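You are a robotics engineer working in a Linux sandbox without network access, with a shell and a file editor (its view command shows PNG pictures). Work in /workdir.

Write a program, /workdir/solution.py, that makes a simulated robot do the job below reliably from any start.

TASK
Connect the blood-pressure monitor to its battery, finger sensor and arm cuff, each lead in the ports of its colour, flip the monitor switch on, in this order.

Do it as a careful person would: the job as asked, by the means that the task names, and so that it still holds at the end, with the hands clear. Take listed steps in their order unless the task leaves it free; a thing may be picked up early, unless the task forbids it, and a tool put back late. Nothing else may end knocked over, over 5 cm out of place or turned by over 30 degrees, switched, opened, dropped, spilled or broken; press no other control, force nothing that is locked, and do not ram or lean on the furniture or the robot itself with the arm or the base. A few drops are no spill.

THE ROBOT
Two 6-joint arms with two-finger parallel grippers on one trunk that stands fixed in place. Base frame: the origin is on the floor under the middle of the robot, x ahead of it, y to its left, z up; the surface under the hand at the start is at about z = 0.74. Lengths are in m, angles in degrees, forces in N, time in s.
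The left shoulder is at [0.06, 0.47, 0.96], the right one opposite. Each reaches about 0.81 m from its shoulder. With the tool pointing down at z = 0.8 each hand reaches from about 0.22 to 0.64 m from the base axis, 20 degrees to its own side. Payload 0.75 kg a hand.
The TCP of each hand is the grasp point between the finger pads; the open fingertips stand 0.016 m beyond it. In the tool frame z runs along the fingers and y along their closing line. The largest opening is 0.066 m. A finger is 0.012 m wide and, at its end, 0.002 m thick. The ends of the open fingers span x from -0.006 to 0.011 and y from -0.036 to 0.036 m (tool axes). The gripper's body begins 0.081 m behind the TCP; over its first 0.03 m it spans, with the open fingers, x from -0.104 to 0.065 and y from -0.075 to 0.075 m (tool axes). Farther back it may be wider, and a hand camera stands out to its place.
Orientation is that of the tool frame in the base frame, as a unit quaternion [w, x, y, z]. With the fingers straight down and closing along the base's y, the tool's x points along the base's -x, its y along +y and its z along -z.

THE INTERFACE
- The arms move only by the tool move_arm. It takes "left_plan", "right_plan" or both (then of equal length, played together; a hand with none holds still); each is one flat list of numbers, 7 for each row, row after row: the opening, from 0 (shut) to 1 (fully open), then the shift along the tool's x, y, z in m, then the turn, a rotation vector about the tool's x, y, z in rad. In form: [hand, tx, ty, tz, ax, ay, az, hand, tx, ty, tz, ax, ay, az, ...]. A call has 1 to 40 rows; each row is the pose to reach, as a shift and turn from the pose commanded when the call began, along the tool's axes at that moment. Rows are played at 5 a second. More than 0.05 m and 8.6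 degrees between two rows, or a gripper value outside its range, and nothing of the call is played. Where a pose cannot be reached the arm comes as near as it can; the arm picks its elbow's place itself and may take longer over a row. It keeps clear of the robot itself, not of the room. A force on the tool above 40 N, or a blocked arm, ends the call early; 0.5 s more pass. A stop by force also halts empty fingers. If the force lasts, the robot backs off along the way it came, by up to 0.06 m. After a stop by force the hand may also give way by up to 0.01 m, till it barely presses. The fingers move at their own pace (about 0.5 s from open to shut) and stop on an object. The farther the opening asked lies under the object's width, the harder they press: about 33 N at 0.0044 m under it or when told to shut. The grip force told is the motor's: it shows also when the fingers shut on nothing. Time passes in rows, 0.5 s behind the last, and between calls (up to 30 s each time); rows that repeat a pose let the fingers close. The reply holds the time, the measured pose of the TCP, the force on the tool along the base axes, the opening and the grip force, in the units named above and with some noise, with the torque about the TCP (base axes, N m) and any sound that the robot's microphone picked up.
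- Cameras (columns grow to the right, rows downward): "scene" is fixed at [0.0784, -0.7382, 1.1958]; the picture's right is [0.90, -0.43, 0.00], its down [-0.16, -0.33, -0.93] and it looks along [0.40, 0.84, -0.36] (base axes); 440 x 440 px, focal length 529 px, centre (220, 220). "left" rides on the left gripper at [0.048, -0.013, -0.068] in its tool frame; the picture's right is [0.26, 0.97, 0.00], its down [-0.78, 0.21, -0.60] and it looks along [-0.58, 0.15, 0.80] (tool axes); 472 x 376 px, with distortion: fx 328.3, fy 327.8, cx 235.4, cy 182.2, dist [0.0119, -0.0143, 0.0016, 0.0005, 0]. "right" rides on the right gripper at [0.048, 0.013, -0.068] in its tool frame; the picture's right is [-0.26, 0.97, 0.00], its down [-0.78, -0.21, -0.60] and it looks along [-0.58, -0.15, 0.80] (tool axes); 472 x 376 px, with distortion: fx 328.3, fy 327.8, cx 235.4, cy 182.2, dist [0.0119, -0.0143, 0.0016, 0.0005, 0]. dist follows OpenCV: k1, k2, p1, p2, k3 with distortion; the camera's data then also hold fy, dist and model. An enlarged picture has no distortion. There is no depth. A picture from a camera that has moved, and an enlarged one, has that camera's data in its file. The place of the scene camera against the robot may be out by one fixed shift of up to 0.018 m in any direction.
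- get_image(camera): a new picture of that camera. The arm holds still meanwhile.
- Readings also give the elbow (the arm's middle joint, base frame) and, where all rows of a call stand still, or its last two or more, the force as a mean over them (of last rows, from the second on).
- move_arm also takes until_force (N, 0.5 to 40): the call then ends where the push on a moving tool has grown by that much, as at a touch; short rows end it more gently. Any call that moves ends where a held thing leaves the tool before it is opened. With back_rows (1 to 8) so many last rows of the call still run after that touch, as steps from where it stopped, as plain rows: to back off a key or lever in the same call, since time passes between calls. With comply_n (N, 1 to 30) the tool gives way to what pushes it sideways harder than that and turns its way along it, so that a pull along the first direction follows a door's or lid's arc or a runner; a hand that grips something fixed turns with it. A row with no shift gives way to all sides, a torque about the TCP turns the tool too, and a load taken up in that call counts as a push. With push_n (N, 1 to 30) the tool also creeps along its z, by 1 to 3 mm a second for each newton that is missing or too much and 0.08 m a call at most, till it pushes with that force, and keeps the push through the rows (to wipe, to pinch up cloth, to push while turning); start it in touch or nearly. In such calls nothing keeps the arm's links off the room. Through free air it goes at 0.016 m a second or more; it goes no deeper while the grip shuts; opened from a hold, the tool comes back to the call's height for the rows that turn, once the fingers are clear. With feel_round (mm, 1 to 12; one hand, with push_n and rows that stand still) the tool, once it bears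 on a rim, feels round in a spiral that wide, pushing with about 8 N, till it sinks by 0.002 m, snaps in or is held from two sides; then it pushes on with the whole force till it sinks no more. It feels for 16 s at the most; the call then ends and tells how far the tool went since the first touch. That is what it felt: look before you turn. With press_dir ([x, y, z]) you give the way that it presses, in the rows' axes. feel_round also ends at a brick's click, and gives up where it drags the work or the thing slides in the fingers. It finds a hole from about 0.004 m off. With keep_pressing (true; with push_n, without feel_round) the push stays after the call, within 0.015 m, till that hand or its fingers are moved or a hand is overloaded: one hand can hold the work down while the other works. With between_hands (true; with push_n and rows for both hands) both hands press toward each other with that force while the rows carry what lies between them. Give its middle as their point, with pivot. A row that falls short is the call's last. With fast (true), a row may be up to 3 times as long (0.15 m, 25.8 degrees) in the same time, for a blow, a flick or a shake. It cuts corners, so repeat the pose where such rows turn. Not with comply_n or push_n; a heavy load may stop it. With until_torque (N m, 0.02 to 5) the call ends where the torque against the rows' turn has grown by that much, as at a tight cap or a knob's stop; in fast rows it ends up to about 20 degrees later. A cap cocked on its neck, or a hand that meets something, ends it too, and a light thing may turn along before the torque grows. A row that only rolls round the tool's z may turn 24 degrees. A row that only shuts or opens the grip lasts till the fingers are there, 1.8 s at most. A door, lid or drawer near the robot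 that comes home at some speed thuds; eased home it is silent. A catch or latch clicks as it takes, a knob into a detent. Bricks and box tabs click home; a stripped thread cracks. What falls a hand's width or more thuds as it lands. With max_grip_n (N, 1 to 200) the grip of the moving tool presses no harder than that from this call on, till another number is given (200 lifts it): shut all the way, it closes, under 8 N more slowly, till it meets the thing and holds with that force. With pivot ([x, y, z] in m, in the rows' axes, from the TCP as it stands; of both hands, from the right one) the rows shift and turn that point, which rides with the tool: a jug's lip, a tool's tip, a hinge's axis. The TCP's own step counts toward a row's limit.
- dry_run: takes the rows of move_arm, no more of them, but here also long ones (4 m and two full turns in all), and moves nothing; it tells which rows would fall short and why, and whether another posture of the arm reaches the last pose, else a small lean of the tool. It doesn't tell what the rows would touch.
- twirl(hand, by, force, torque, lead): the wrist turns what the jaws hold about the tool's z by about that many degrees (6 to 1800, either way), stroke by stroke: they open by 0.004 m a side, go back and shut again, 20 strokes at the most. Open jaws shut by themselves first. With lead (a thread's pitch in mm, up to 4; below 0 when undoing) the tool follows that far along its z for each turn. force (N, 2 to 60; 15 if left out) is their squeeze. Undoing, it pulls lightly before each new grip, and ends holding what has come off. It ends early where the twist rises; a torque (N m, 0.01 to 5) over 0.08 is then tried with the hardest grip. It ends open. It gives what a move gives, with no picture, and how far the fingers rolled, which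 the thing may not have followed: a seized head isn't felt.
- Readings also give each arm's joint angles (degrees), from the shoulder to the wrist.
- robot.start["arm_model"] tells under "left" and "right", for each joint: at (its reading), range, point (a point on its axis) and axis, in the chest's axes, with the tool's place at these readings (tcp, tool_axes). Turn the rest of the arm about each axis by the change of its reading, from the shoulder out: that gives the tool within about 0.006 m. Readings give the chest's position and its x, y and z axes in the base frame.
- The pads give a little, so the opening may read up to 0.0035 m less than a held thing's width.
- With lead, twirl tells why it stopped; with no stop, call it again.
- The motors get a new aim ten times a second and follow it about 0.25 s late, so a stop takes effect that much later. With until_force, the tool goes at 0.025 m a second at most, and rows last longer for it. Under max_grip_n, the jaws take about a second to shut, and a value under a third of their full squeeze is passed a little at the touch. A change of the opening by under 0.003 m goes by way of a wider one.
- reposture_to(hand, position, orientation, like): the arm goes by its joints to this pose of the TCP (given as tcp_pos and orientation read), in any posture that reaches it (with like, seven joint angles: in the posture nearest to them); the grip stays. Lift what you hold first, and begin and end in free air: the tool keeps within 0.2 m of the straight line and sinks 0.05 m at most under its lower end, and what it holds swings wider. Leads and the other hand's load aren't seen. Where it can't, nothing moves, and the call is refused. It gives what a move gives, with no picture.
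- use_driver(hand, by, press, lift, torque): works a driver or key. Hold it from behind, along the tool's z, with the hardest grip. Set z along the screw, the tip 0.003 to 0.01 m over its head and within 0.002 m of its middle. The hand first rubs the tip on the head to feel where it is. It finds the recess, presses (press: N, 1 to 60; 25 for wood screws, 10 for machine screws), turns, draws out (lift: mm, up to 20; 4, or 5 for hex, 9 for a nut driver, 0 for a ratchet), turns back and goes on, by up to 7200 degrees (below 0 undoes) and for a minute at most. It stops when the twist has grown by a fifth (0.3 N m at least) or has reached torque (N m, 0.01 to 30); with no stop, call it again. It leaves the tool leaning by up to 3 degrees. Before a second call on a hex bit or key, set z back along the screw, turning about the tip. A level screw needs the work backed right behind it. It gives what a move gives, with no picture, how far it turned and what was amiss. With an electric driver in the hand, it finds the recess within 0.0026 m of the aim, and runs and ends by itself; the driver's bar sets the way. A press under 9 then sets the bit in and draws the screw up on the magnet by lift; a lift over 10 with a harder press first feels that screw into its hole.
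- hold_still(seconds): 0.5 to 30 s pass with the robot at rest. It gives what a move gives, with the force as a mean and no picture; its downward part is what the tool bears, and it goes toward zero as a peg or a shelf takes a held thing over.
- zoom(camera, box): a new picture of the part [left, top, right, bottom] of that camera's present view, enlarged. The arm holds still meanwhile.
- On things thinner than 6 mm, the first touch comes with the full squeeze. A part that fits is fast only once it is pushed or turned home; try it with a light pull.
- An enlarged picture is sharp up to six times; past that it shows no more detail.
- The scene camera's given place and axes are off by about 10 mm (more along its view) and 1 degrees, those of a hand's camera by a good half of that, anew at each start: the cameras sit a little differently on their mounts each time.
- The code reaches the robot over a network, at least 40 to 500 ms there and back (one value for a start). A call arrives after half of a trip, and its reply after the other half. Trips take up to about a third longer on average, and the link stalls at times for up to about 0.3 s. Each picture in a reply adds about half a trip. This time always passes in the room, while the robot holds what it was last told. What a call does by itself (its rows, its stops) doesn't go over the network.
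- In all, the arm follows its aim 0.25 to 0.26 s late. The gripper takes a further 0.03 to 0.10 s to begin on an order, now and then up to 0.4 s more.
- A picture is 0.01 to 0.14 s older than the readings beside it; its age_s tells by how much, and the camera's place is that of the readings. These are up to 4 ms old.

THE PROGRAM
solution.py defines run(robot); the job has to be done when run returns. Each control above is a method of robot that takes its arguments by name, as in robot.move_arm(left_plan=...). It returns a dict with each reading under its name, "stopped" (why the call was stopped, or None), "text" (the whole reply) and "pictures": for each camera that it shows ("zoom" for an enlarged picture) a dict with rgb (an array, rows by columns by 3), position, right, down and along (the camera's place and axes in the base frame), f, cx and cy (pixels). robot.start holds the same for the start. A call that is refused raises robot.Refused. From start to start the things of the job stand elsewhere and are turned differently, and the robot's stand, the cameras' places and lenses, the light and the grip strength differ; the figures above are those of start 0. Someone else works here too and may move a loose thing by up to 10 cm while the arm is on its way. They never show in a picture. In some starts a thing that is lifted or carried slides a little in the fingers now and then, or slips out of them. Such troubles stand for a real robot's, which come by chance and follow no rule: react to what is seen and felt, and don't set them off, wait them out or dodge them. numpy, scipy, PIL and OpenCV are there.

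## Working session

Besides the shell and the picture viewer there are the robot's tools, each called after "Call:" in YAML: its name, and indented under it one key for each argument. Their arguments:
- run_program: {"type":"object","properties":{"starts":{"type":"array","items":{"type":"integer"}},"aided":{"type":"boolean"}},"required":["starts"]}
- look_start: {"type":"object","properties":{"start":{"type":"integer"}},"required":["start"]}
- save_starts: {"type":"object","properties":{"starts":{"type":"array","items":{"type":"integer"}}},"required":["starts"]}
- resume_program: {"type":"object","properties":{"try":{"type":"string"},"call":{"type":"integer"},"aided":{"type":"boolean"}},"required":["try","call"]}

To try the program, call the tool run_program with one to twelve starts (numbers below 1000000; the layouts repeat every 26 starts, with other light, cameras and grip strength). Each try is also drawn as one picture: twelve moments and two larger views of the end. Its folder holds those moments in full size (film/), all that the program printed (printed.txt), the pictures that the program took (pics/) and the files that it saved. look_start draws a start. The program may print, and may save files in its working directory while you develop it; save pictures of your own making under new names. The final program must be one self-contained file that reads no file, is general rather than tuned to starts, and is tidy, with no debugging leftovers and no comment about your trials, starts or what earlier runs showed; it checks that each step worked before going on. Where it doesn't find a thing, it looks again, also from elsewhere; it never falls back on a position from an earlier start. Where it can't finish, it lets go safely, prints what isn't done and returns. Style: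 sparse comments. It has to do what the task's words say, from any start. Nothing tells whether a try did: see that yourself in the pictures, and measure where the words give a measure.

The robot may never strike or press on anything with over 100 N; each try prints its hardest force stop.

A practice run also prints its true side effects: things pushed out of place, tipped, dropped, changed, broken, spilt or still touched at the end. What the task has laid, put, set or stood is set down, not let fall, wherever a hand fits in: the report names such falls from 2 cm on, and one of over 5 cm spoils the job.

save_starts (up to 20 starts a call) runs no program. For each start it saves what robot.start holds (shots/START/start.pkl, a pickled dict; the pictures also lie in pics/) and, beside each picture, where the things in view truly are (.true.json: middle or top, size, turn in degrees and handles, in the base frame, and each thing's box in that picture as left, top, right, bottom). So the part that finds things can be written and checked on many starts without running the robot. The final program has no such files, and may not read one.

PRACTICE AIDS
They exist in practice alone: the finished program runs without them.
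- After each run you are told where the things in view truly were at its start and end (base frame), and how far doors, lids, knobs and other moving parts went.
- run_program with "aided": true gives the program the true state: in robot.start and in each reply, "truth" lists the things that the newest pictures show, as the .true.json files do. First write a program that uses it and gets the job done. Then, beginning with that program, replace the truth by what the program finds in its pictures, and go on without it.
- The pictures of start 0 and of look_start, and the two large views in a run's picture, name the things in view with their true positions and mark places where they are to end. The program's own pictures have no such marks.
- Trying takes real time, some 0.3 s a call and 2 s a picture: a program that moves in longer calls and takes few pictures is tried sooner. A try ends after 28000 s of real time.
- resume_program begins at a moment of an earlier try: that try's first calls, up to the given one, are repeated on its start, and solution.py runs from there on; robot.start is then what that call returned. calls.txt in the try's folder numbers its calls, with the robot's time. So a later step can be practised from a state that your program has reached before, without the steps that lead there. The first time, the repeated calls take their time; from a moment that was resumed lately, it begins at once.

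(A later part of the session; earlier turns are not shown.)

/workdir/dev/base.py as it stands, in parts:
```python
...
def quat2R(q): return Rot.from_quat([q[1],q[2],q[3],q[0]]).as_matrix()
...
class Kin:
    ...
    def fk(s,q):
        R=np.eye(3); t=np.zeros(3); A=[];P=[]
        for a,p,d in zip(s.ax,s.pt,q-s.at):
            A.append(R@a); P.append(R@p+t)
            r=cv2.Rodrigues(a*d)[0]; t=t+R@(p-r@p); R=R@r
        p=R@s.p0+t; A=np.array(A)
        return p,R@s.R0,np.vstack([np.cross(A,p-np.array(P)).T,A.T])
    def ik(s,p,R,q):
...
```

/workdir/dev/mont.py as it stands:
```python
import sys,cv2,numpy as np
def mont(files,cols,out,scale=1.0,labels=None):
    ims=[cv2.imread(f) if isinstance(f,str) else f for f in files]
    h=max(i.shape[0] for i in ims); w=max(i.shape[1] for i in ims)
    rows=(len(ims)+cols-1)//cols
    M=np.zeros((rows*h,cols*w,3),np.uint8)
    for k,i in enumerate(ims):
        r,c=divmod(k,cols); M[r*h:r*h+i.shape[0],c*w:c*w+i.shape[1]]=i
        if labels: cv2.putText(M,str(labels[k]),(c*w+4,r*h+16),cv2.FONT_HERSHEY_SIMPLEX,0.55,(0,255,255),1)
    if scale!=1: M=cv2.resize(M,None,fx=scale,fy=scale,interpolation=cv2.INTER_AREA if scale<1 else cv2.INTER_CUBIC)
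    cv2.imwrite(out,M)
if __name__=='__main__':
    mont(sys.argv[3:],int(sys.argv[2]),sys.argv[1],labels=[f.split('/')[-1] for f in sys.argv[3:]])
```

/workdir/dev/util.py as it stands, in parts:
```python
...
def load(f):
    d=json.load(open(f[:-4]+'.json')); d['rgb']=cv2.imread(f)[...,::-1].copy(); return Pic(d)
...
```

View /workdir/dev/m.png

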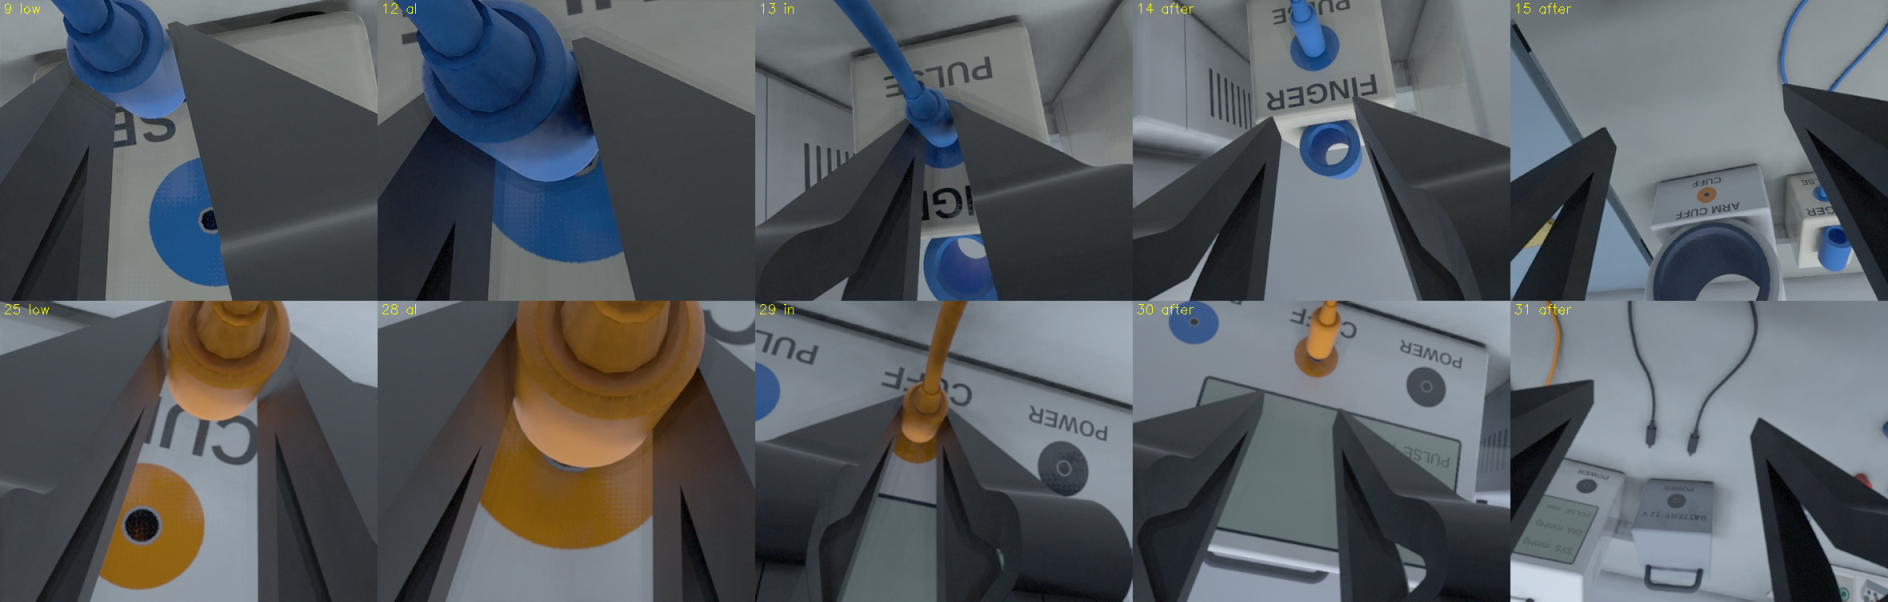

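```bash
cd /workdir; tail -26 runs/008_start8/calls.txt | tr '\n' ';'; cat > solution.py <<'E'
import numpy as np
def run(robot):
    np.set_printoptions(precision=1,suppress=True)
    print([k for k in robot.start if not k.startswith(('left','right'))])
    p0=np.array(robot.start['left_tcp_pos'])
    def rep(tag,r):
        print(tag,r['time_s'],(np.array(r['left_tcp_pos'])-p0)*1e3,r['left_orientation'],r['left_wrist_force'],r['left_torque'],[l[:150] for l in r['text'].split('\n') if not l.startswith(('time_s','left_','left j','right','chest','stops'))])
        t=[t['centre'] for t in robot.get_image(camera='left')['truth'] if t['name'] in('orange plug','blood-pressure monitor')]; print('   ',t)
    d=[-0.707,0,0.707]
    rep('start',robot.hold_still(seconds=0.5))
    for f in (6,12,18,25):
        try: rep(f,robot.move_arm(left_plan=[0,0,0,0,0,0,0]*10,push_n=f,press_dir=d,comply_n=2))
        except robot.Refused as e: print('refused',e)
E
```

```text
82 89.4 s move_arm;83 90.3 s move_arm;84 91.3 s move_arm;85 91.5 s zoom;86 92.7 s move_arm;87 93.6 s move_arm;88 94.5 s move_arm;89 95.4 s move_arm;90 95.6 s zoom;91 97.4 s move_arm;92 98.7 s move_arm;93 100.1 s move_arm;94 101.6 s move_arm;95 102.9 s move_arm;96 104.4 s move_arm;97 105.8 s move_arm;98 107.1 s move_arm;99 108.5 s move_arm;100 109.9 s move_arm;101 110.1 s get_image;102 111.7 s move_arm;103 113.0 s move_arm;104 113.2 s get_image;105 114.8 s move_arm;106 117.5 s move_arm;107 117.7 s get_image;
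```

Call:
resume_program:
  try: "runs/008_start8"
  call: 90
  aided: true

```text
start 8: the program ran to its end; ended at 107 s after 10 calls; force stops 5, the hardest at 40 N; side effects: vm orange lead a is still touched; picture: runs/009_start8/film.png
truly, at the start (base frame, m): orange lead middle [0.28, -0.005, 0.744]; orange plug middle [0.391, 0.085, 0.747], turned -61.0 degrees; orange plug middle [0.419, 0.032, 0.747], turned -66.0 degrees; black lead middle [0.312, 0.238, 0.743]; black plug middle [0.439, 0.277, 0.747], turned -86.0 degrees; black plug middle [0.443, 0.217, 0.747], turned -86.0 degrees; blue lead middle [0.314, -0.135, 0.743]; blue plug middle [0.448, -0.138, 0.746], turned -104.0 degrees; blue plug middle [0.434, -0.196, 0.746], turned -104.0 degrees; monitor switch middle [0.57, -0.014, 0.915], turned to -10.0 degrees (shut -10.0, open 10.0); arm cuff middle [0.575, -0.278, 0.854], turned -85.0 degrees; blood-pressure monitor middle [0.6, 0.07, 0.843], turned -90.0 degrees; finger sensor middle [0.6, -0.125, 0.798], turned -90.0 degrees
truly, at the end (base frame, m): orange lead middle [0.354, 0.039, 0.751]; orange plug middle [0.527, 0.069, 0.785], turned -89.0 degrees; orange plug middle [0.449, 0.026, 0.748], turned -70.0 degrees; black lead middle [0.312, 0.238, 0.743]; black plug middle [0.439, 0.277, 0.747], turned -86.0 degrees; black plug middle [0.443, 0.217, 0.747], turned -86.0 degrees; blue lead middle [0.364, -0.123, 0.751]; blue plug middle [0.45, -0.137, 0.747], turned -112.0 degrees; blue plug middle [0.524, -0.124, 0.784], turned -90.0 degrees; monitor switch middle [0.571, -0.015, 0.915], turned to -10.0 degrees (shut -10.0, open 10.0); blood-pressure monitor middle [0.6, 0.07, 0.843], turned -90.0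 degrees; finger sensor middle [0.601, -0.124, 0.798], turned -90.0 degrees; battery pack middle [0.584, 0.294, 0.808], turned -75.0 degrees; arm cuff middle [0.575, -0.278, 0.854], turned -85.0 degrees; float dome middle [0.425, 0.46, 0.757], turned 90.0 degrees; filter cover middle [0.52, 0.48, 0.752], turned 90.0 degrees
truly, parts that move: monitor switch turns from -10 (shut) to 10 (open) degrees: -10 at the start, -10 to -10 on the way, -10 at the end
['stopped', 'text', 'time_s', 'chest position', 'chest axes', 'stops so far', '4.17 times; it has an f, cx and cy of its own', 'truth', 'pictures', 'arm_model']
start 96.9 [-0.1  0.1  0.2] [0.385, -0.006, 0.923, -0.004] [10.8, -15.3, -9.4] [0.09, 0.07, 0.15] []
    [[0.505, 0.07, 0.786], [0.445, 0.027, 0.748], [0.6, 0.07, 0.843]]
6 99.6 [ 6.8 -0.5  5.2] [0.379, -0.012, 0.925, -0.006] [-3.6, 4.6, 0.8] [-0.19, -0.1, -0.23] ['stopped in row 8 (left hand): the force on the tool passed its limit at 40 N (the readings are from after the stop); the commanded pose is now the mea']
    [[0.511, 0.069, 0.79], [0.445, 0.027, 0.748], [0.6, 0.07, 0.843]]
12 102.6 [13.5 -0.6  0.2] [0.372, -0.012, 0.928, -0.004] [-24.7, 18.7, 5.0] [0.36, -0.1, 0.3] []
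    [[0.517, 0.069, 0.787], [0.446, 0.027, 0.748], [0.6, 0.07, 0.843]]
18 104.2 [17.7 -0.4 -1.1] [0.371, -0.012, 0.929, -0.002] [3.8, -2.7, -0.5] [-0.28, 0.05, -0.23] ['stopped in row 4 (left hand): the force on the tool passed its limit at 40 N (the readings are from after the stop); the commanded pose is now the mea']
    [[0.521, 0.069, 0.786], [0.446, 0.027, 0.748], [0.6, 0.07, 0.843]]
25 106.1 [23.1 -0.2 -2. ] [0.368, -0.014, 0.93, 0.002] [12.8, -10.8, -2.4] [-0.19, 0.02, -0.14] ['stopped in row 4 (left hand): the force on the tool passed its limit at 40 N (the readings are from after the stop); the commanded pose is now the mea']
    [[0.527, 0.069, 0.785], [0.449, 0.026, 0.748], [0.6, 0.07, 0.843]]
```

```bash
cd /workdir; cat > dev/a3.py <<'E'
from util import *
log,st=pickle.load(open('/workdir/runs/005_start8/log.pkl','rb'))
K=Kin(st,'left'); D=[];F=[];Js=[];M=[]
for k,e in enumerate(log):
    r=e['r']; q=np.radians(np.array(r['left_joint angles'])[K.k]); p=np.array(r['left_tcp_pos']); R=quat2R(r['left_orientation'])
    qr,_=K.ik(p,R,q); qc,_=K.ik(e['cp'],e['cR'],q); Js.append(K.fk(qr)[2])
    D.append(qr-qc); F.append(r['left_wrist_force']); M.append(r['left_torque'])
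D=np.array(D);F=np.array(F);M=np.array(M);Js=np.array(Js)
for name,f in (('pinv6',lambda J:np.linalg.pinv(J[:3].T)),('first3',lambda J:np.c_[np.linalg.inv(J[:3,:3].T),np.zeros((3,3))])):
    A=np.concatenate([np.c_[f(J)*d,f(J)[:,:3]] for J,d in zip(Js,D)]); x=np.linalg.lstsq(A,F.ravel(),rcond=None)[0]
    print(name,x,np.std(A@x-F.ravel()))
T=np.array([J[:3].T@f for J,f in zip(Js,F)])
for j in range(3):
    print(j,np.c_[np.degrees(D[:,j]),T[:,j]][np.argsort(D[:,j])][::2].T.round(2))
print(Js[0])
E
cd dev; python3 a3.py
```

```text
pinv6 [      3.1466     137.6315     366.4611     176.0421    -174.9416 -148081.8236      -0.1231       0.049        0.648 ] 2.416026392877362
first3 [ 30.1158 118.4751 250.5011  -0.      -0.       0.      -0.1934  -0.039    0.9701] 2.5142296364398415
0 [[-0.34 -0.2  -0.18 -0.15 -0.1  -0.01  0.06  0.08  0.11  0.11  0.15  0.16  0.18  0.25  0.27  0.34]
 [-2.3  -2.09 -1.76  0.75  0.24  1.45  0.02  1.85 -0.1  -0.14  0.37  0.5  -1.09 -1.   -0.24 -0.4 ]]
1 [[-0.94 -0.72 -0.7  -0.65 -0.57 -0.45 -0.2  -0.11  0.13  0.14  0.35  0.41  0.56  1.42  1.5   1.71]
 [-2.45 -1.9  -1.04 -0.78  0.39 -0.31 -1.74 -2.28 -0.89 -1.78  0.79 -0.95 -0.44  4.06  4.09  4.7 ]]
2 [[-0.78 -0.62 -0.57 -0.54 -0.39 -0.26 -0.19 -0.14  0.02  0.12  0.16  0.25  0.37  0.39  0.44  0.68]
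 [-3.4  -3.48 -2.32 -3.31 -2.66 -1.2  -0.66 -2.15  2.59  1.1   1.36  4.54  3.54  3.49  3.38  3.44]]
[[-0.3278 -0.0786 -0.2184 -0.0777  0.0482 -0.0001]
 [-0.3966  0.1007  0.2799  0.0397  0.1879  0.0001]
 [-0.     -0.5024 -0.2978 -0.0779  0.0475 -0.0001]
 [ 0.      0.7884  0.7884 -0.4316  0.6648 -0.7069]
 [ 0.      0.6152  0.6152  0.5532 -0.3388  0.0029]
 [-1.      0.      0.      0.7125  0.6658  0.7073]]
```

```bash
cd /workdir/dev; ls -la; cat mk.sh; cat lib_motion.py
```

```text
total 11740
drwxr-xr-x 2 agent agent    4096 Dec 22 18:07 .
drwxr-xr-x 8 agent agent    4096 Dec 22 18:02 ..
-rw-r--r-- 1 agent agent     704 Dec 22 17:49 a1.py
-rw-r--r-- 1 agent agent    1138 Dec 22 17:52 a2.py
-rw-r--r-- 1 agent agent     939 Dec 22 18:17 a3.py
-rw-r--r-- 1 agent agent    4251 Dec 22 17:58 a4.py
-rw-r--r-- 1 agent agent     769 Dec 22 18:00 a5.py
-rw-r--r-- 1 agent agent    4278 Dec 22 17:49 base.py
-rw-r--r-- 1 agent agent    1560 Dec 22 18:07 lib_hand.py
-rw-r--r-- 1 agent agent    8064 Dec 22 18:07 lib_motion.py
-rw-r--r-- 1 agent agent   13408 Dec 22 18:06 lib_vision.py
-rw-r--r-- 1 agent agent 1361346 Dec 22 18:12 m.png
-rw-r--r-- 1 agent agent 2761322 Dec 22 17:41 m0.png
-rw-r--r-- 1 agent agent 2739564 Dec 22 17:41 m4.png
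-rw-r--r-- 1 agent agent 2816349 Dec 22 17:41 m8.png
-rw-r--r-- 1 agent agent 2230285 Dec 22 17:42 mA.png
-rw-r--r-- 1 agent agent     123 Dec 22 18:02 mk.sh
-rw-r--r-- 1 agent agent     760 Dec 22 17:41 mont.py
-rw-r--r-- 1 agent agent    1315 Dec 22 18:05 off.py
-rw-r--r-- 1 agent agent    1166 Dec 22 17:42 summ.py
-rw-r--r-- 1 agent agent    1336 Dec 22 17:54 t1.py
-rw-r--r-- 1 agent agent    3024 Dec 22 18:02 t2.py
-rw-r--r-- 1 agent agent    3426 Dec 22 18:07 t3.py
-rw-r--r-- 1 agent agent    1306 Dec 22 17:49 util.py
cd /workdir; cat dev/lib_motion.py dev/lib_vision.py dev/lib_hand.py "$@" > solution.py; python3 -m py_compile solution.py
import copy

import numpy as np
import cv2
from scipy.ndimage import gaussian_filter1d, map_coordinates
from scipy.optimize import least_squares

TABLE = 0.74
UP = np.array([0.0, 0.0, 1.0])
MAX_GAP = 0.066


def unit(v):
    v = np.asarray(v, float)
    return v / np.linalg.norm(v, axis=-1, keepdims=True)


def rot(v):
    return cv2.Rodrigues(np.asarray(v, float))[0]


def rotvec(R):
    return cv2.Rodrigues(np.asarray(R, float))[0].ravel()


def orthonormal(M):
    u, _, v = np.linalg.svd(np.asarray(M, float))
    return u @ v


def heading(yaw):
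    return np.array([np.cos(yaw), np.sin(yaw), 0.0])


def yaw_of(v):
    return float(np.arctan2(v[1], v[0]))


def wrap(a):
    return (a + np.pi) % (2 * np.pi) - np.pi


def attitude(yaw, tilt):
    """Tool axes with the fingers leaning from straight down toward the heading."""
    return rot(UP * yaw) @ rot([0, -tilt, 0]) @ np.diag([-1.0, 1.0, -1.0])


class Failed(Exception):
    pass


class Kinematics:
    USED = [0, 1, 3, 4, 5, 6]

    def __init__(self, start, side):
        m = start["arm_model"][side]
        C, o = np.array(start["chest axes"], float).T, np.array(start["chest position"])
        self.at = np.radians(m["at"])[self.USED]
        self.limits = np.radians(m["range"])[self.USED]
        self.points = np.array(m["point"])[self.USED] @ C.T + o
        self.axes = unit(np.array(m["axis"])[self.USED] @ C.T)
        self.p0, self.R0 = C @ m["tcp"] + o, orthonormal(C @ np.array(m["tool_axes"]).T)

    def forward(self, q):
        R, t, axes, points = np.eye(3), np.zeros(3), [], []
        for a, p, d in zip(self.axes, self.points, q - self.at):
            axes.append(R @ a)
            points.append(R @ p + t)
            r = rot(a * d)
            t, R = t + R @ (p - r @ p), R @ r
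        p, axes = R @ self.p0 + t, np.array(axes)
        return p, R @ self.R0, np.vstack([np.cross(axes, p - np.array(points)).T, axes.T])

    def inverse(self, p, R, q):
        q = np.array(q, float)
        for _ in range(30):
            a, B, J = self.forward(q)
            e = np.r_[p - a, 0.2 * rotvec(R @ B.T)]
            if np.linalg.norm(e) < 1e-5:
                break
            J[3:] *= 0.2
            d = np.linalg.solve(J.T @ J + 1e-5 * np.eye(6), J.T @ e)
            q = np.clip(q + d * min(1, 0.3 / np.abs(d).max()), *self.limits.T)
        return q, np.linalg.norm(e)


class Arm:
    """One arm, driven so that each joint's friction dead band is taken up in advance."""
    BAND = np.radians([0.2, 1.05, 0.5, 0.35, 0.3, 0.45])

    def __init__(self, robot, side):
        self.robot, self.side = robot, side
        self.kin = Kinematics(robot.start, side)
        self.opening = 1.0
        self.read(robot.start)
        self.qc = self.q.copy()
        self.lead_up, self.lead_down = self.BAND.copy(), -self.BAND

    def read(self, reply):
        s = self.side
        w, *v = unit(reply[s + "_orientation"])
        self.p = np.array(reply[s + "_tcp_pos"], float)
        self.R = rot(2 * np.arctan2(np.linalg.norm(v), w) * unit(v))
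        self.q = self.kin.inverse(self.p, self.R, np.radians(reply[s + "_joint angles"])[Kinematics.USED])[0]
        self.force = np.array(reply[s + "_wrist_force"], float)
        self.gap = reply[s + "_finger_gap"]
        self.reply = reply

    def lead(self, way):
        return (self.lead_up + self.lead_down) / 2 + (self.lead_up - self.lead_down) / 2 * way

    def play(self, commands, **options):
        p0, R0, _ = self.kin.forward(self.qc)
        rows, last = [], self.qc
        for qc in commands:
            (a, A, _), (b, B, _) = self.kin.forward(last), self.kin.forward(qc)
            n = int(max(np.linalg.norm(b - a) / 0.045, np.linalg.norm(rotvec(A.T @ B)) / 0.14)) + 1
            for k in range(1, n + 1):
                p, R, _ = self.kin.forward(last + (qc - last) * k / n)
                rows.append([self.opening, *(R0.T @ (p - p0)), *rotvec(R0.T @ R)])
            last = qc
        reply = self.robot.move_arm(**{self.side + "_plan": np.ravel(rows).tolist()}, **options)
        self.read(reply)
        self.qc = last
        if reply["stopped"] or options.get("push_n") or np.abs(self.qc - self.q - self.lead(0)).max() > 0.06:
            self.qc = self.q + self.lead(0)
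        return reply

    def line(self, p, R, step, q=None):
        q = self.q if q is None else q
        p0, R0, _ = self.kin.forward(q)
        turn = rotvec(R0.T @ R)
        n = int(max(np.linalg.norm(p - p0) / step, np.linalg.norm(turn) / min(4 * step, 0.11))) + 1
        path = []
        for k in range(1, n + 1):
            q, miss = self.kin.inverse(p0 + (p - p0) * k / n, R0 @ rot(turn * k / n), q)
            if miss > 1e-3:
                return None
            path.append(q)
        return path

    def follow(self, path, learn=False, **options):
        for i in range(0, len(path), 24):
            before, part = self.q, path[i:i + 24]
            steps = np.diff([before] + part, axis=0)
            ways = np.clip(steps / np.radians(0.03), -1, 1)
            reply = self.play([q + self.lead(w) for q, w in zip(part, ways)], **options)
            if reply["stopped"]:
                return reply
        if learn:
            lag = self.qc - self.q
            self.lead_up += 0.7 * (ways[-1] >= 1) * (lag - self.lead_up)
            self.lead_down += 0.7 * (ways[-1] <= -1) * (lag - self.lead_down)
        return reply

    def move(self, p, R=None, step=0.03, **options):
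        path = self.line(np.asarray(p, float), self.R if R is None else R, step)
        if path is None:
            raise Failed("pose out of reach")
        return self.follow(path, learn=step <= 0.01, **options)

    def settle(self, p, tol=0.0006, tries=6):
        """Fine positioning with the three big joints alone."""
        for _ in range(tries):
            if np.linalg.norm(p - self.p) < tol:
                break
            J = self.kin.forward(self.q)[2][:3, :3]
            dq = np.linalg.solve(J, p - self.p)
            dq[np.abs(dq) * np.linalg.norm(J, axis=0) < tol / 2] = 0
            self.follow([self.q + np.r_[dq, 0, 0, 0]], learn=True)
        return np.linalg.norm(p - self.p)

    def grip(self, gap, **options):
        self.opening = float(np.clip(gap / MAX_GAP, 0, 1))
        return self.play([self.qc] * 3, **options)


class View:
    def __init__(self, d):
        self.rgb = np.asarray(d["rgb"])
        self.p = np.array(d["position"], float)
        self.R = orthonormal(np.array([d["right"], d["down"], d["along"]]).T)
        self.K = np.array([[d["f"], 0, d["cx"]], [0, d.get("fy", d["f"]), d["cy"]], [0, 0, 1.0]])
        self.dist = np.array(d.get("dist", np.zeros(5)), float)
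        self.f = d["f"]
        self.white = self.hand = None

    def moved(self, R, shift):
        view = copy.copy(self)
        view.p, view.R = R @ self.p + shift, R @ self.R
        return view

    def finger_mask(self, sides=(-1, 1)):
        mask = np.zeros(self.rgb.shape[:2], np.uint8)
        p, R, gap = self.hand
        for side in sides:
            c = finger_corners(gap, side)
            far = [c[1] + 4.5 * (c[0] - c[1]), c[3] + 4.2 * (c[4] - c[3]), c[2] + [0.0143, side * 0.0065, -0.068],
                   [-0.02, side * (gap / 2 + 0.035), -0.06]]
            C = (p + np.vstack([c, far]) @ R.T - self.p) @ self.R
            uv = C[:, :2] / C[:, 2:] * self.f + self.K[:2, 2]
            cv2.fillConvexPoly(mask, cv2.convexHull(np.round(uv).astype(np.int32)), 1)
        return cv2.dilate(mask, np.ones((7, 7), np.uint8)).astype(np.float32)

    def pixels(self, P):
        C = (np.asarray(P, float).reshape(-1, 3) - self.p) @ self.R
        return cv2.projectPoints(C, np.zeros(3), np.zeros(3), self.K, self.dist)[0].reshape(-1, 2)

    def rays(self, uv):
        n = cv2.undistortPoints(np.asarray(uv, float).reshape(-1, 1, 2), self.K, self.dist).reshape(-1, 2)
        return np.c_[n, np.ones(len(n))] @ self.R.T

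    def on_level(self, uv, z):
        d = self.rays(uv)
        return self.p + d * ((z - self.p[2]) / np.minimum(d[:, 2], -1e-3))[:, None]
```

```bash
cd /workdir/dev; cat lib_vision.py lib_hand.py
```

```text
def sample(image, uv):
    return map_coordinates(image, [uv[..., 1], uv[..., 0]], order=1, mode="nearest")


def inside(view, uv, margin=3):
    h, w = view.rgb.shape[:2]
    return (uv[..., 0] > margin) & (uv[..., 0] < w - 1 - margin) & (uv[..., 1] > margin) & (uv[..., 1] < h - 1 - margin)


def falling_edges(image, uv, normals, span):
    """Where the image falls most steeply along each normal, and how steeply."""
    s = np.arange(-span, span + 0.01, 0.25)
    profiles = sample(image, uv[:, None] + normals[:, None] * s[None, :, None])
    slope = -4 * gaussian_filter1d(profiles, 3, axis=1, order=1, mode="nearest")
    best = (slope * (1 - 0.4 * (s / span) ** 2)).argmax(1)
    return uv + normals * s[best][:, None], slope[np.arange(len(uv)), best]


def outward(view, points, tangents, away):
    uv = view.pixels(points)
    t = unit(view.pixels(points + 1e-4 * tangents) - uv)
    n = np.c_[t[:, 1], -t[:, 0]]
    return uv, n * np.sign(((view.pixels(points + 1e-4 * away) - uv) * n).sum(1))[:, None]


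def finger_corners(gap, side):
    """Outline of a fingertip in the tool frame: outer edge, tip, inner edge."""
    c = np.array([[11.9, 8.2, 0.4], [8.8, 1.75, 15.4], [8.6, 0.0, 15.4], [-1.0, -0.1, 15.1], [-8.2, 1.9, -4.9]]) * 1e-3
    c[:, 1] = side * (c[:, 1] + gap / 2)
    return c


def finger_outline(gap):
    points, tangents, away = [], [], []
    for side in (-1, 1):
        c = finger_corners(gap, side)
        for a, b in ((c[0], c[1]), (c[2], c[3]), (c[3], c[4])):
            p = a + (b - a) * np.linspace(0.12, 0.88, 10)[:, None]
            points.append(p)
            tangents.append(np.tile(unit(b - a), (10, 1)))
            away.append(p - (c[0] + c[4]) / 2)
    return np.vstack(points), np.vstack(tangents), np.vstack(away)


def fit_mount(view, gap):
    """The camera's true place on the gripper, from the fingertips in a view given in the tool frame."""
    grey = cv2.GaussianBlur(view.rgb.astype(np.float32).mean(2), (0, 0), 1.0)
    points, tangents, away = finger_outline(gap)
    _, normals = outward(view, points, tangents, away)
    r = np.arange(-0.021, 0.022, 0.0015)
    shifts = np.stack(np.meshgrid(r, r, r), -1).reshape(-1, 3)
    C = (points[::2] - shifts[:, None] - view.p) @ view.R
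    uv = C[..., :2] / C[..., 2:] * view.f + view.K[:2, 2]
    log = np.log(grey + 10)
    contrast = np.clip(sample(log, uv + 4 * normals[::2]) - sample(log, uv - 4 * normals[::2]), -0.7, 0.7)
    x = np.r_[shifts[contrast.mean(1).argmax()], 0, 0, 0]

    def placed(x):
        return view.moved(rot(x[3:]), x[:3])

    for span in (8, 4, 3):
        uv, normals = outward(placed(x), points, tangents, away)
        edges, steep = falling_edges(-grey, uv, normals, span)
        ok = steep > 0.4 * np.median(steep)
        fit = least_squares(lambda x: np.r_[((placed(x).pixels(points) - edges) * normals).sum(1) * ok / 0.3,
                                            x[:3] / 0.007, x[3:] / 0.007], x, loss="soft_l1", x_scale=1e-3)
        x = fit.x
    return placed(x), float(np.mean(ok & (np.abs(fit.fun[:len(ok)]) < 2)))


PLUGS = {"black": (0.007, 0.00275, 0.0095), "blue": (0.0065, 0.00175, 0.014), "orange": (0.0075, 0.0032, 0.030)}
HALF_BODY, SLEEVE = 0.013, 0.012


def tint(view, colour):
    """About 1 on the colour, about 0 on the bare table."""
    rgb = cv2.GaussianBlur(view.rgb.astype(np.float32), (0, 0), 0.7) / view.white
    r, g, b = rgb[..., 0], rgb[..., 1], rgb[..., 2]
    if colour == "blue":
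        return (b - r) / (b + r + 0.15) / 0.6
    if colour == "orange":
        return (r - b) / (b + r + 0.15) / 0.7
    top = rgb.max(2)
    small = cv2.resize(top, None, fx=0.125, fy=0.125, interpolation=cv2.INTER_AREA)
    size = int(view.f / 200) * 2 + 5
    level = cv2.morphologyEx(small, cv2.MORPH_CLOSE, np.ones((size, size), np.uint8))
    level = cv2.resize(cv2.blur(level, (3, 3)), top.shape[::-1])
    return (1 - top / np.maximum(level, 0.4)) / 0.7 - np.clip(2 * (top - rgb.min(2)) / (top + 0.2) - 0.5, 0, 1)


def across(axis):
    side = unit(np.cross(UP, axis))
    return side, np.cross(axis, side)


def plug_outline(view, colour, centre, axis):
    """Points on the silhouette of a plug's body, with tangents and outward directions."""
    radius = PLUGS[colour][0]
    eye = view.p - centre
    along = eye @ axis
    toward = unit(eye - along * axis)
    side = np.cross(axis, toward)
    graze = np.arccos(min(radius / np.linalg.norm(eye - along * axis), 0.99))
    points, tangents, away = [], [], []
    for sign in (-1, 1):
        out = np.cos(graze) * toward + sign * np.sin(graze) * side
        for s in np.linspace(-0.85, 0.85, 10) * HALF_BODY:
            points.append(centre + s * axis + radius * out)
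            tangents.append(axis)
            away.append(out)
    for end in (-1, 1):
        faces_eye = end * along > HALF_BODY
        arc = np.linspace(graze + 0.1, 2 * np.pi - graze - 0.1, 14) if faces_eye else np.linspace(-graze + 0.1, graze - 0.1, 14)
        for a in arc:
            out = np.cos(a) * toward + np.sin(a) * side
            if faces_eye and abs(np.sin(a)) * radius < (0.0045 if end < 0 else PLUGS[colour][1] + 0.0005):
                continue
            points.append(centre + end * HALF_BODY * axis + radius * out)
            tangents.append(np.cross(axis, out))
            away.append(end * axis)
    return np.array(points), np.array(tangents), np.array(away)


def fit_plug(view, colour, centre, axis, spans=(0.004, 0.002, 0.001, 0.001), slack=0.02, pitch_slack=0.05):
    """Refine a plug's middle and axis on the edges of its body; also gives the share of edges that fit."""
    image = tint(view, colour)
    hidden = view.finger_mask()
    centre0, axis0 = centre, axis
    for span in spans:
        scale = view.f / np.linalg.norm(centre - view.p)
        points, tangents, away = plug_outline(view, colour, centre, axis)
        uv, normals = outward(view, points, tangents, away)
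        edges, steep = falling_edges(image, uv, normals, max(span * scale, 2))
        seen = inside(view, uv) & (sample(hidden, uv) < 0.5)
        ok = seen & (steep > 0.05) & (sample(image, edges - normals * max(2, 0.001 * scale)) > 0.55)
        if ok.sum() < 8:
            return centre, axis, 0.0
        turns, local = np.array(across(axis)), points - centre

        def misfit(x):
            R = rot(x[3:] @ turns)
            off = ((view.pixels(centre + x[:3] + local @ R.T) - edges) * normals).sum(1)[ok]
            return np.r_[off / max(0.0001 * scale, 0.3), (centre + x[:3] - centre0) / slack,
                         ((R @ axis)[2] - axis0[2]) / pitch_slack, x[4] / 0.3]

        fit = least_squares(misfit, np.zeros(5), loss="soft_l1", x_scale=[1e-3] * 3 + [0.05] * 2, max_nfev=15)
        centre, axis = centre + fit.x[:3], rot(fit.x[3:] @ turns) @ axis
    return centre, axis, float((np.abs(fit.fun[:ok.sum()]) < 2.5).sum() / max(seen.sum(), 0.6 * len(seen)))


def plug_template(colour):
    """Spots (along, sideways) round a lying plug, and the weight of its colour at each."""
    radius, _, pin = PLUGS[colour]
    body = [(s, t, 1 / 15) for s in np.linspace(-0.009, 0.009, 5) for t in (-0.004, 0, 0.004)]
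    tail = [(s, 0, 0.12) for s in (-0.018, -0.023, -0.028, -0.033)]
    flank = [(s, t * (radius + 0.005), -0.1) for s in np.linspace(-0.012, 0.012, 4) for t in (-1, 1)]
    neck = [(s, t * 0.008, -0.08) for s in (-0.024, 0.022) for t in (-1, 1)]
    nose = [(s, 0, -0.12) for s in (0.024, 0.028, 0.032, 0.036)]
    return np.array(body + tail + flank + neck + nose)


def find_plugs(view, colour, about=None):
    """Plugs lying on the table in a whole picture: (score, middle, axis), best first."""
    radius = PLUGS[colour][0]
    image = np.clip(tint(view, colour) * 2 - 0.5, 0, 1) * (1 - view.finger_mask())
    thick = cv2.distanceTransform((image > 0.5).astype(np.uint8), cv2.DIST_L2, 5)
    v, u = np.nonzero(thick > 3)
    if not len(u):
        return []
    spots = view.on_level(np.c_[u, v], TABLE + radius)
    size = thick[v, u] * ((spots - view.p) @ view.R[:, 2]) / view.f / radius
    spots = spots[(size > 0.6) & (size < 1.6) & (spots[:, 0] > 0.16) & (spots[:, 0] < 0.56) & (np.abs(spots[:, 1] - 0.02) < 0.41)]
    spots = np.unique(np.round(spots / 0.0015), axis=0) * 0.0015
    if not len(spots):
        return []
    template = plug_template(colour)
    yaws = np.radians(np.arange(0, 360, 7.5)) if about is None else about + np.radians(np.arange(-30, 31, 5))
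    scores = []
    for yaw in yaws:
        offsets = template[:, :1] * heading(yaw) + template[:, 1:2] * heading(yaw + np.pi / 2)
        uv = view.pixels(spots[:, None] + offsets).reshape(len(spots), -1, 2)
        scores.append(sample(image, uv) @ template[:, 2])
    scores, found, tried, taken = np.array(scores), [], [], []
    for i in np.argsort(-scores.max(0)):
        score = float(scores[:, i].max())
        if score < 1.0 or len(tried) > 7:
            break
        if any(np.linalg.norm(spots[i] - c) < 0.012 for c in tried):
            continue
        tried.append(spots[i])
        centre, axis, share = fit_plug(view, colour, spots[i], heading(yaws[scores[:, i].argmax()]))
        if score + share > 2.05 and all(np.linalg.norm(spots[i] - s) > 0.028 for s in taken):
            taken.append(spots[i])
            found.append((score + share, centre, axis))
    return sorted(found, key=lambda f: -f[0])


RING = 0.014


def ring_tint(view, colour):
    if colour != "black":
        return tint(view, colour)
    return -np.log(cv2.GaussianBlur(view.rgb.astype(np.float32).max(2), (0, 0), 0.8) + 8)


def circle(centre, normal, radius, count=90):
    a = np.arange(count) * 2 * np.pi / count
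    side, top = across(normal)
    out = np.cos(a)[:, None] * side + np.sin(a)[:, None] * top
    return centre + radius * out, np.cross(normal, out), out


def fit_ring(view, colour, centre, normal, spans=(0.004, 0.002, 0.001), turn_slack=0.3, slack=0.05):
    """Refine a port's middle and inward direction on the rim of its coloured ring."""
    image, hidden = ring_tint(view, colour), view.finger_mask()
    centre0, normal0 = centre, normal
    for span in spans:
        scale = view.f / np.linalg.norm(centre - view.p)
        points, tangents, away = circle(centre, normal, RING)
        uv, normals = outward(view, points, tangents, away)
        edges, steep = falling_edges(image, uv, normals, max(span * scale, 2))
        ok = inside(view, uv) & (sample(hidden, uv) < 0.5) & (steep > 0.02)
        if ok.sum() < 15:
            return centre, normal, 0.0
        rays, turns = view.rays(edges[ok]), np.array(across(normal))

        def misfit(x):
            c, n = centre + x[:3], rot(x[3:] @ turns) @ normal
            hits = view.p + rays * ((c - view.p) @ n / (rays @ n))[:, None]
            off = np.linalg.norm(hits - c, axis=1) - RING
            return np.r_[off / max(0.00005, 0.25 / scale), (c - centre0) / slack, turns @ (n - normal0) / turn_slack]

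        fit = least_squares(misfit, np.zeros(5), loss="soft_l1" if span > 0.001 else "cauchy",
                            x_scale=[1e-3] * 3 + [0.05] * 2, max_nfev=25)
        centre, normal = centre + fit.x[:3], rot(fit.x[3:] @ turns) @ normal
    return centre, normal, float((np.abs(fit.fun[:ok.sum()]) < 2.5).sum() / len(ok))


def find_rings(view, colour, near, normal, reach):
    """Ports of a colour within reach of a guess, on an upright face: (share of rim seen, middle, inward)."""
    side, top = across(normal)
    a, b = np.meshgrid(np.arange(-reach - 0.025, reach + 0.025, 0.001), np.arange(-0.09, 0.09, 0.001))
    wall = near + a[..., None] * side + b[..., None] * top
    uv = view.pixels(wall).reshape(*a.shape, 2)
    seen = (inside(view, uv, 0) & (sample(view.finger_mask(), uv) < 0.5)).astype(np.float32)
    flat = sample(ring_tint(view, colour), uv).astype(np.float32)
    x, y = np.meshgrid(np.arange(-26, 27), np.arange(-26, 27))
    d, peaks = np.hypot(x, y), []

    def mean(kernel):
        kernel = kernel.astype(np.float32) / kernel.sum()
        share = cv2.filter2D(seen, -1, kernel, borderType=cv2.BORDER_CONSTANT)
        return np.where(share > 0.45, cv2.filter2D(flat * seen, -1, kernel, borderType=cv2.BORDER_CONSTANT)
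                        / np.maximum(share, 0.1), np.nan)

    sectors = [np.abs(wrap(np.arctan2(y, x) - k * np.pi / 3)) < np.pi / 6 for k in range(6)]
    for r in (11, 12.5, 14, 16, 18):
        steps = np.array([mean(s & (d > 0.55 * r) & (d < 0.9 * r)) - mean(s & (d > 1.1 * r) & (d < 1.35 * r))
                          for s in sectors])
        known = np.isfinite(steps).sum(0)
        score = np.nansum(np.clip(steps, -0.4, 0.4), 0) / np.maximum(known, 5)
        for i, j in zip(*np.nonzero((score > 0.15) & (score == cv2.dilate(score, np.ones((15, 15)))))):
            peaks.append((score[i, j], view.p + (wall[i, j] - view.p) * RING / (r * 0.001)))
    found, tried = [], []
    for _, guess in sorted(peaks, key=lambda p: -p[0]):
        if len(tried) > 7 or any(np.linalg.norm(unit(guess - view.p) - t) < 0.015 for t in tried):
            continue
        tried.append(unit(guess - view.p))
        centre, inward, share = fit_ring(view, colour, guess, normal, turn_slack=0.15)
        if share > 0.5 and abs(centre[2] - near[2]) < 0.06 and all(np.linalg.norm(centre - c) > 0.03 for _, c, _ in found):
            found.append((share, centre, inward))
    return sorted(found, key=lambda f: -f[0])


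class Hand(Arm):
    """An arm with its camera; views come in the base frame as the joint readings give it."""

    def __init__(self, robot, side):
        super().__init__(robot, side)
        self.sign = 1 if side == "left" else -1
        self.nominal = self.mount = View(robot.start["pictures"][side]).moved(self.R.T, -self.R.T @ self.p)
        self.white = np.full(3, 128.0)

    def placed(self, picture):
        view = View(picture)
        R = view.R @ self.nominal.R.T
        p = view.p - R @ self.nominal.p
        view.p, view.R = p + R @ self.mount.p, R @ self.mount.R
        view.hand, view.white = (p, R, self.gap + 0.0015 * (self.opening < 0.01)), self.white
        return view

    def look(self):
        return self.placed(self.robot.get_image(camera=self.side)["pictures"][self.side])

    def look_at(self, point, width):
        whole = self.mount.moved(self.R, self.p)
        h, w = whole.rgb.shape[:2]
        size = np.array([1, h / w]) * np.clip(width * whole.f / np.linalg.norm(point - whole.p), w / 5.5, w)
        corner = np.clip(whole.pixels(point)[0] - size / 2, 0, [w, h] - size)
        box = np.round(np.r_[corner, corner + size]).astype(int).tolist()
        return self.placed(self.robot.zoom(camera=self.side, box=box)["pictures"]["zoom"])

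    def calibrate(self):
        view = self.look()
        self.white = np.median(view.rgb[:120, 140:330].reshape(-1, 3), axis=0) + 1
        view.p, view.R = self.nominal.p, self.nominal.R
        self.mount, share = fit_mount(view, self.gap)
        return share > 0.75
```

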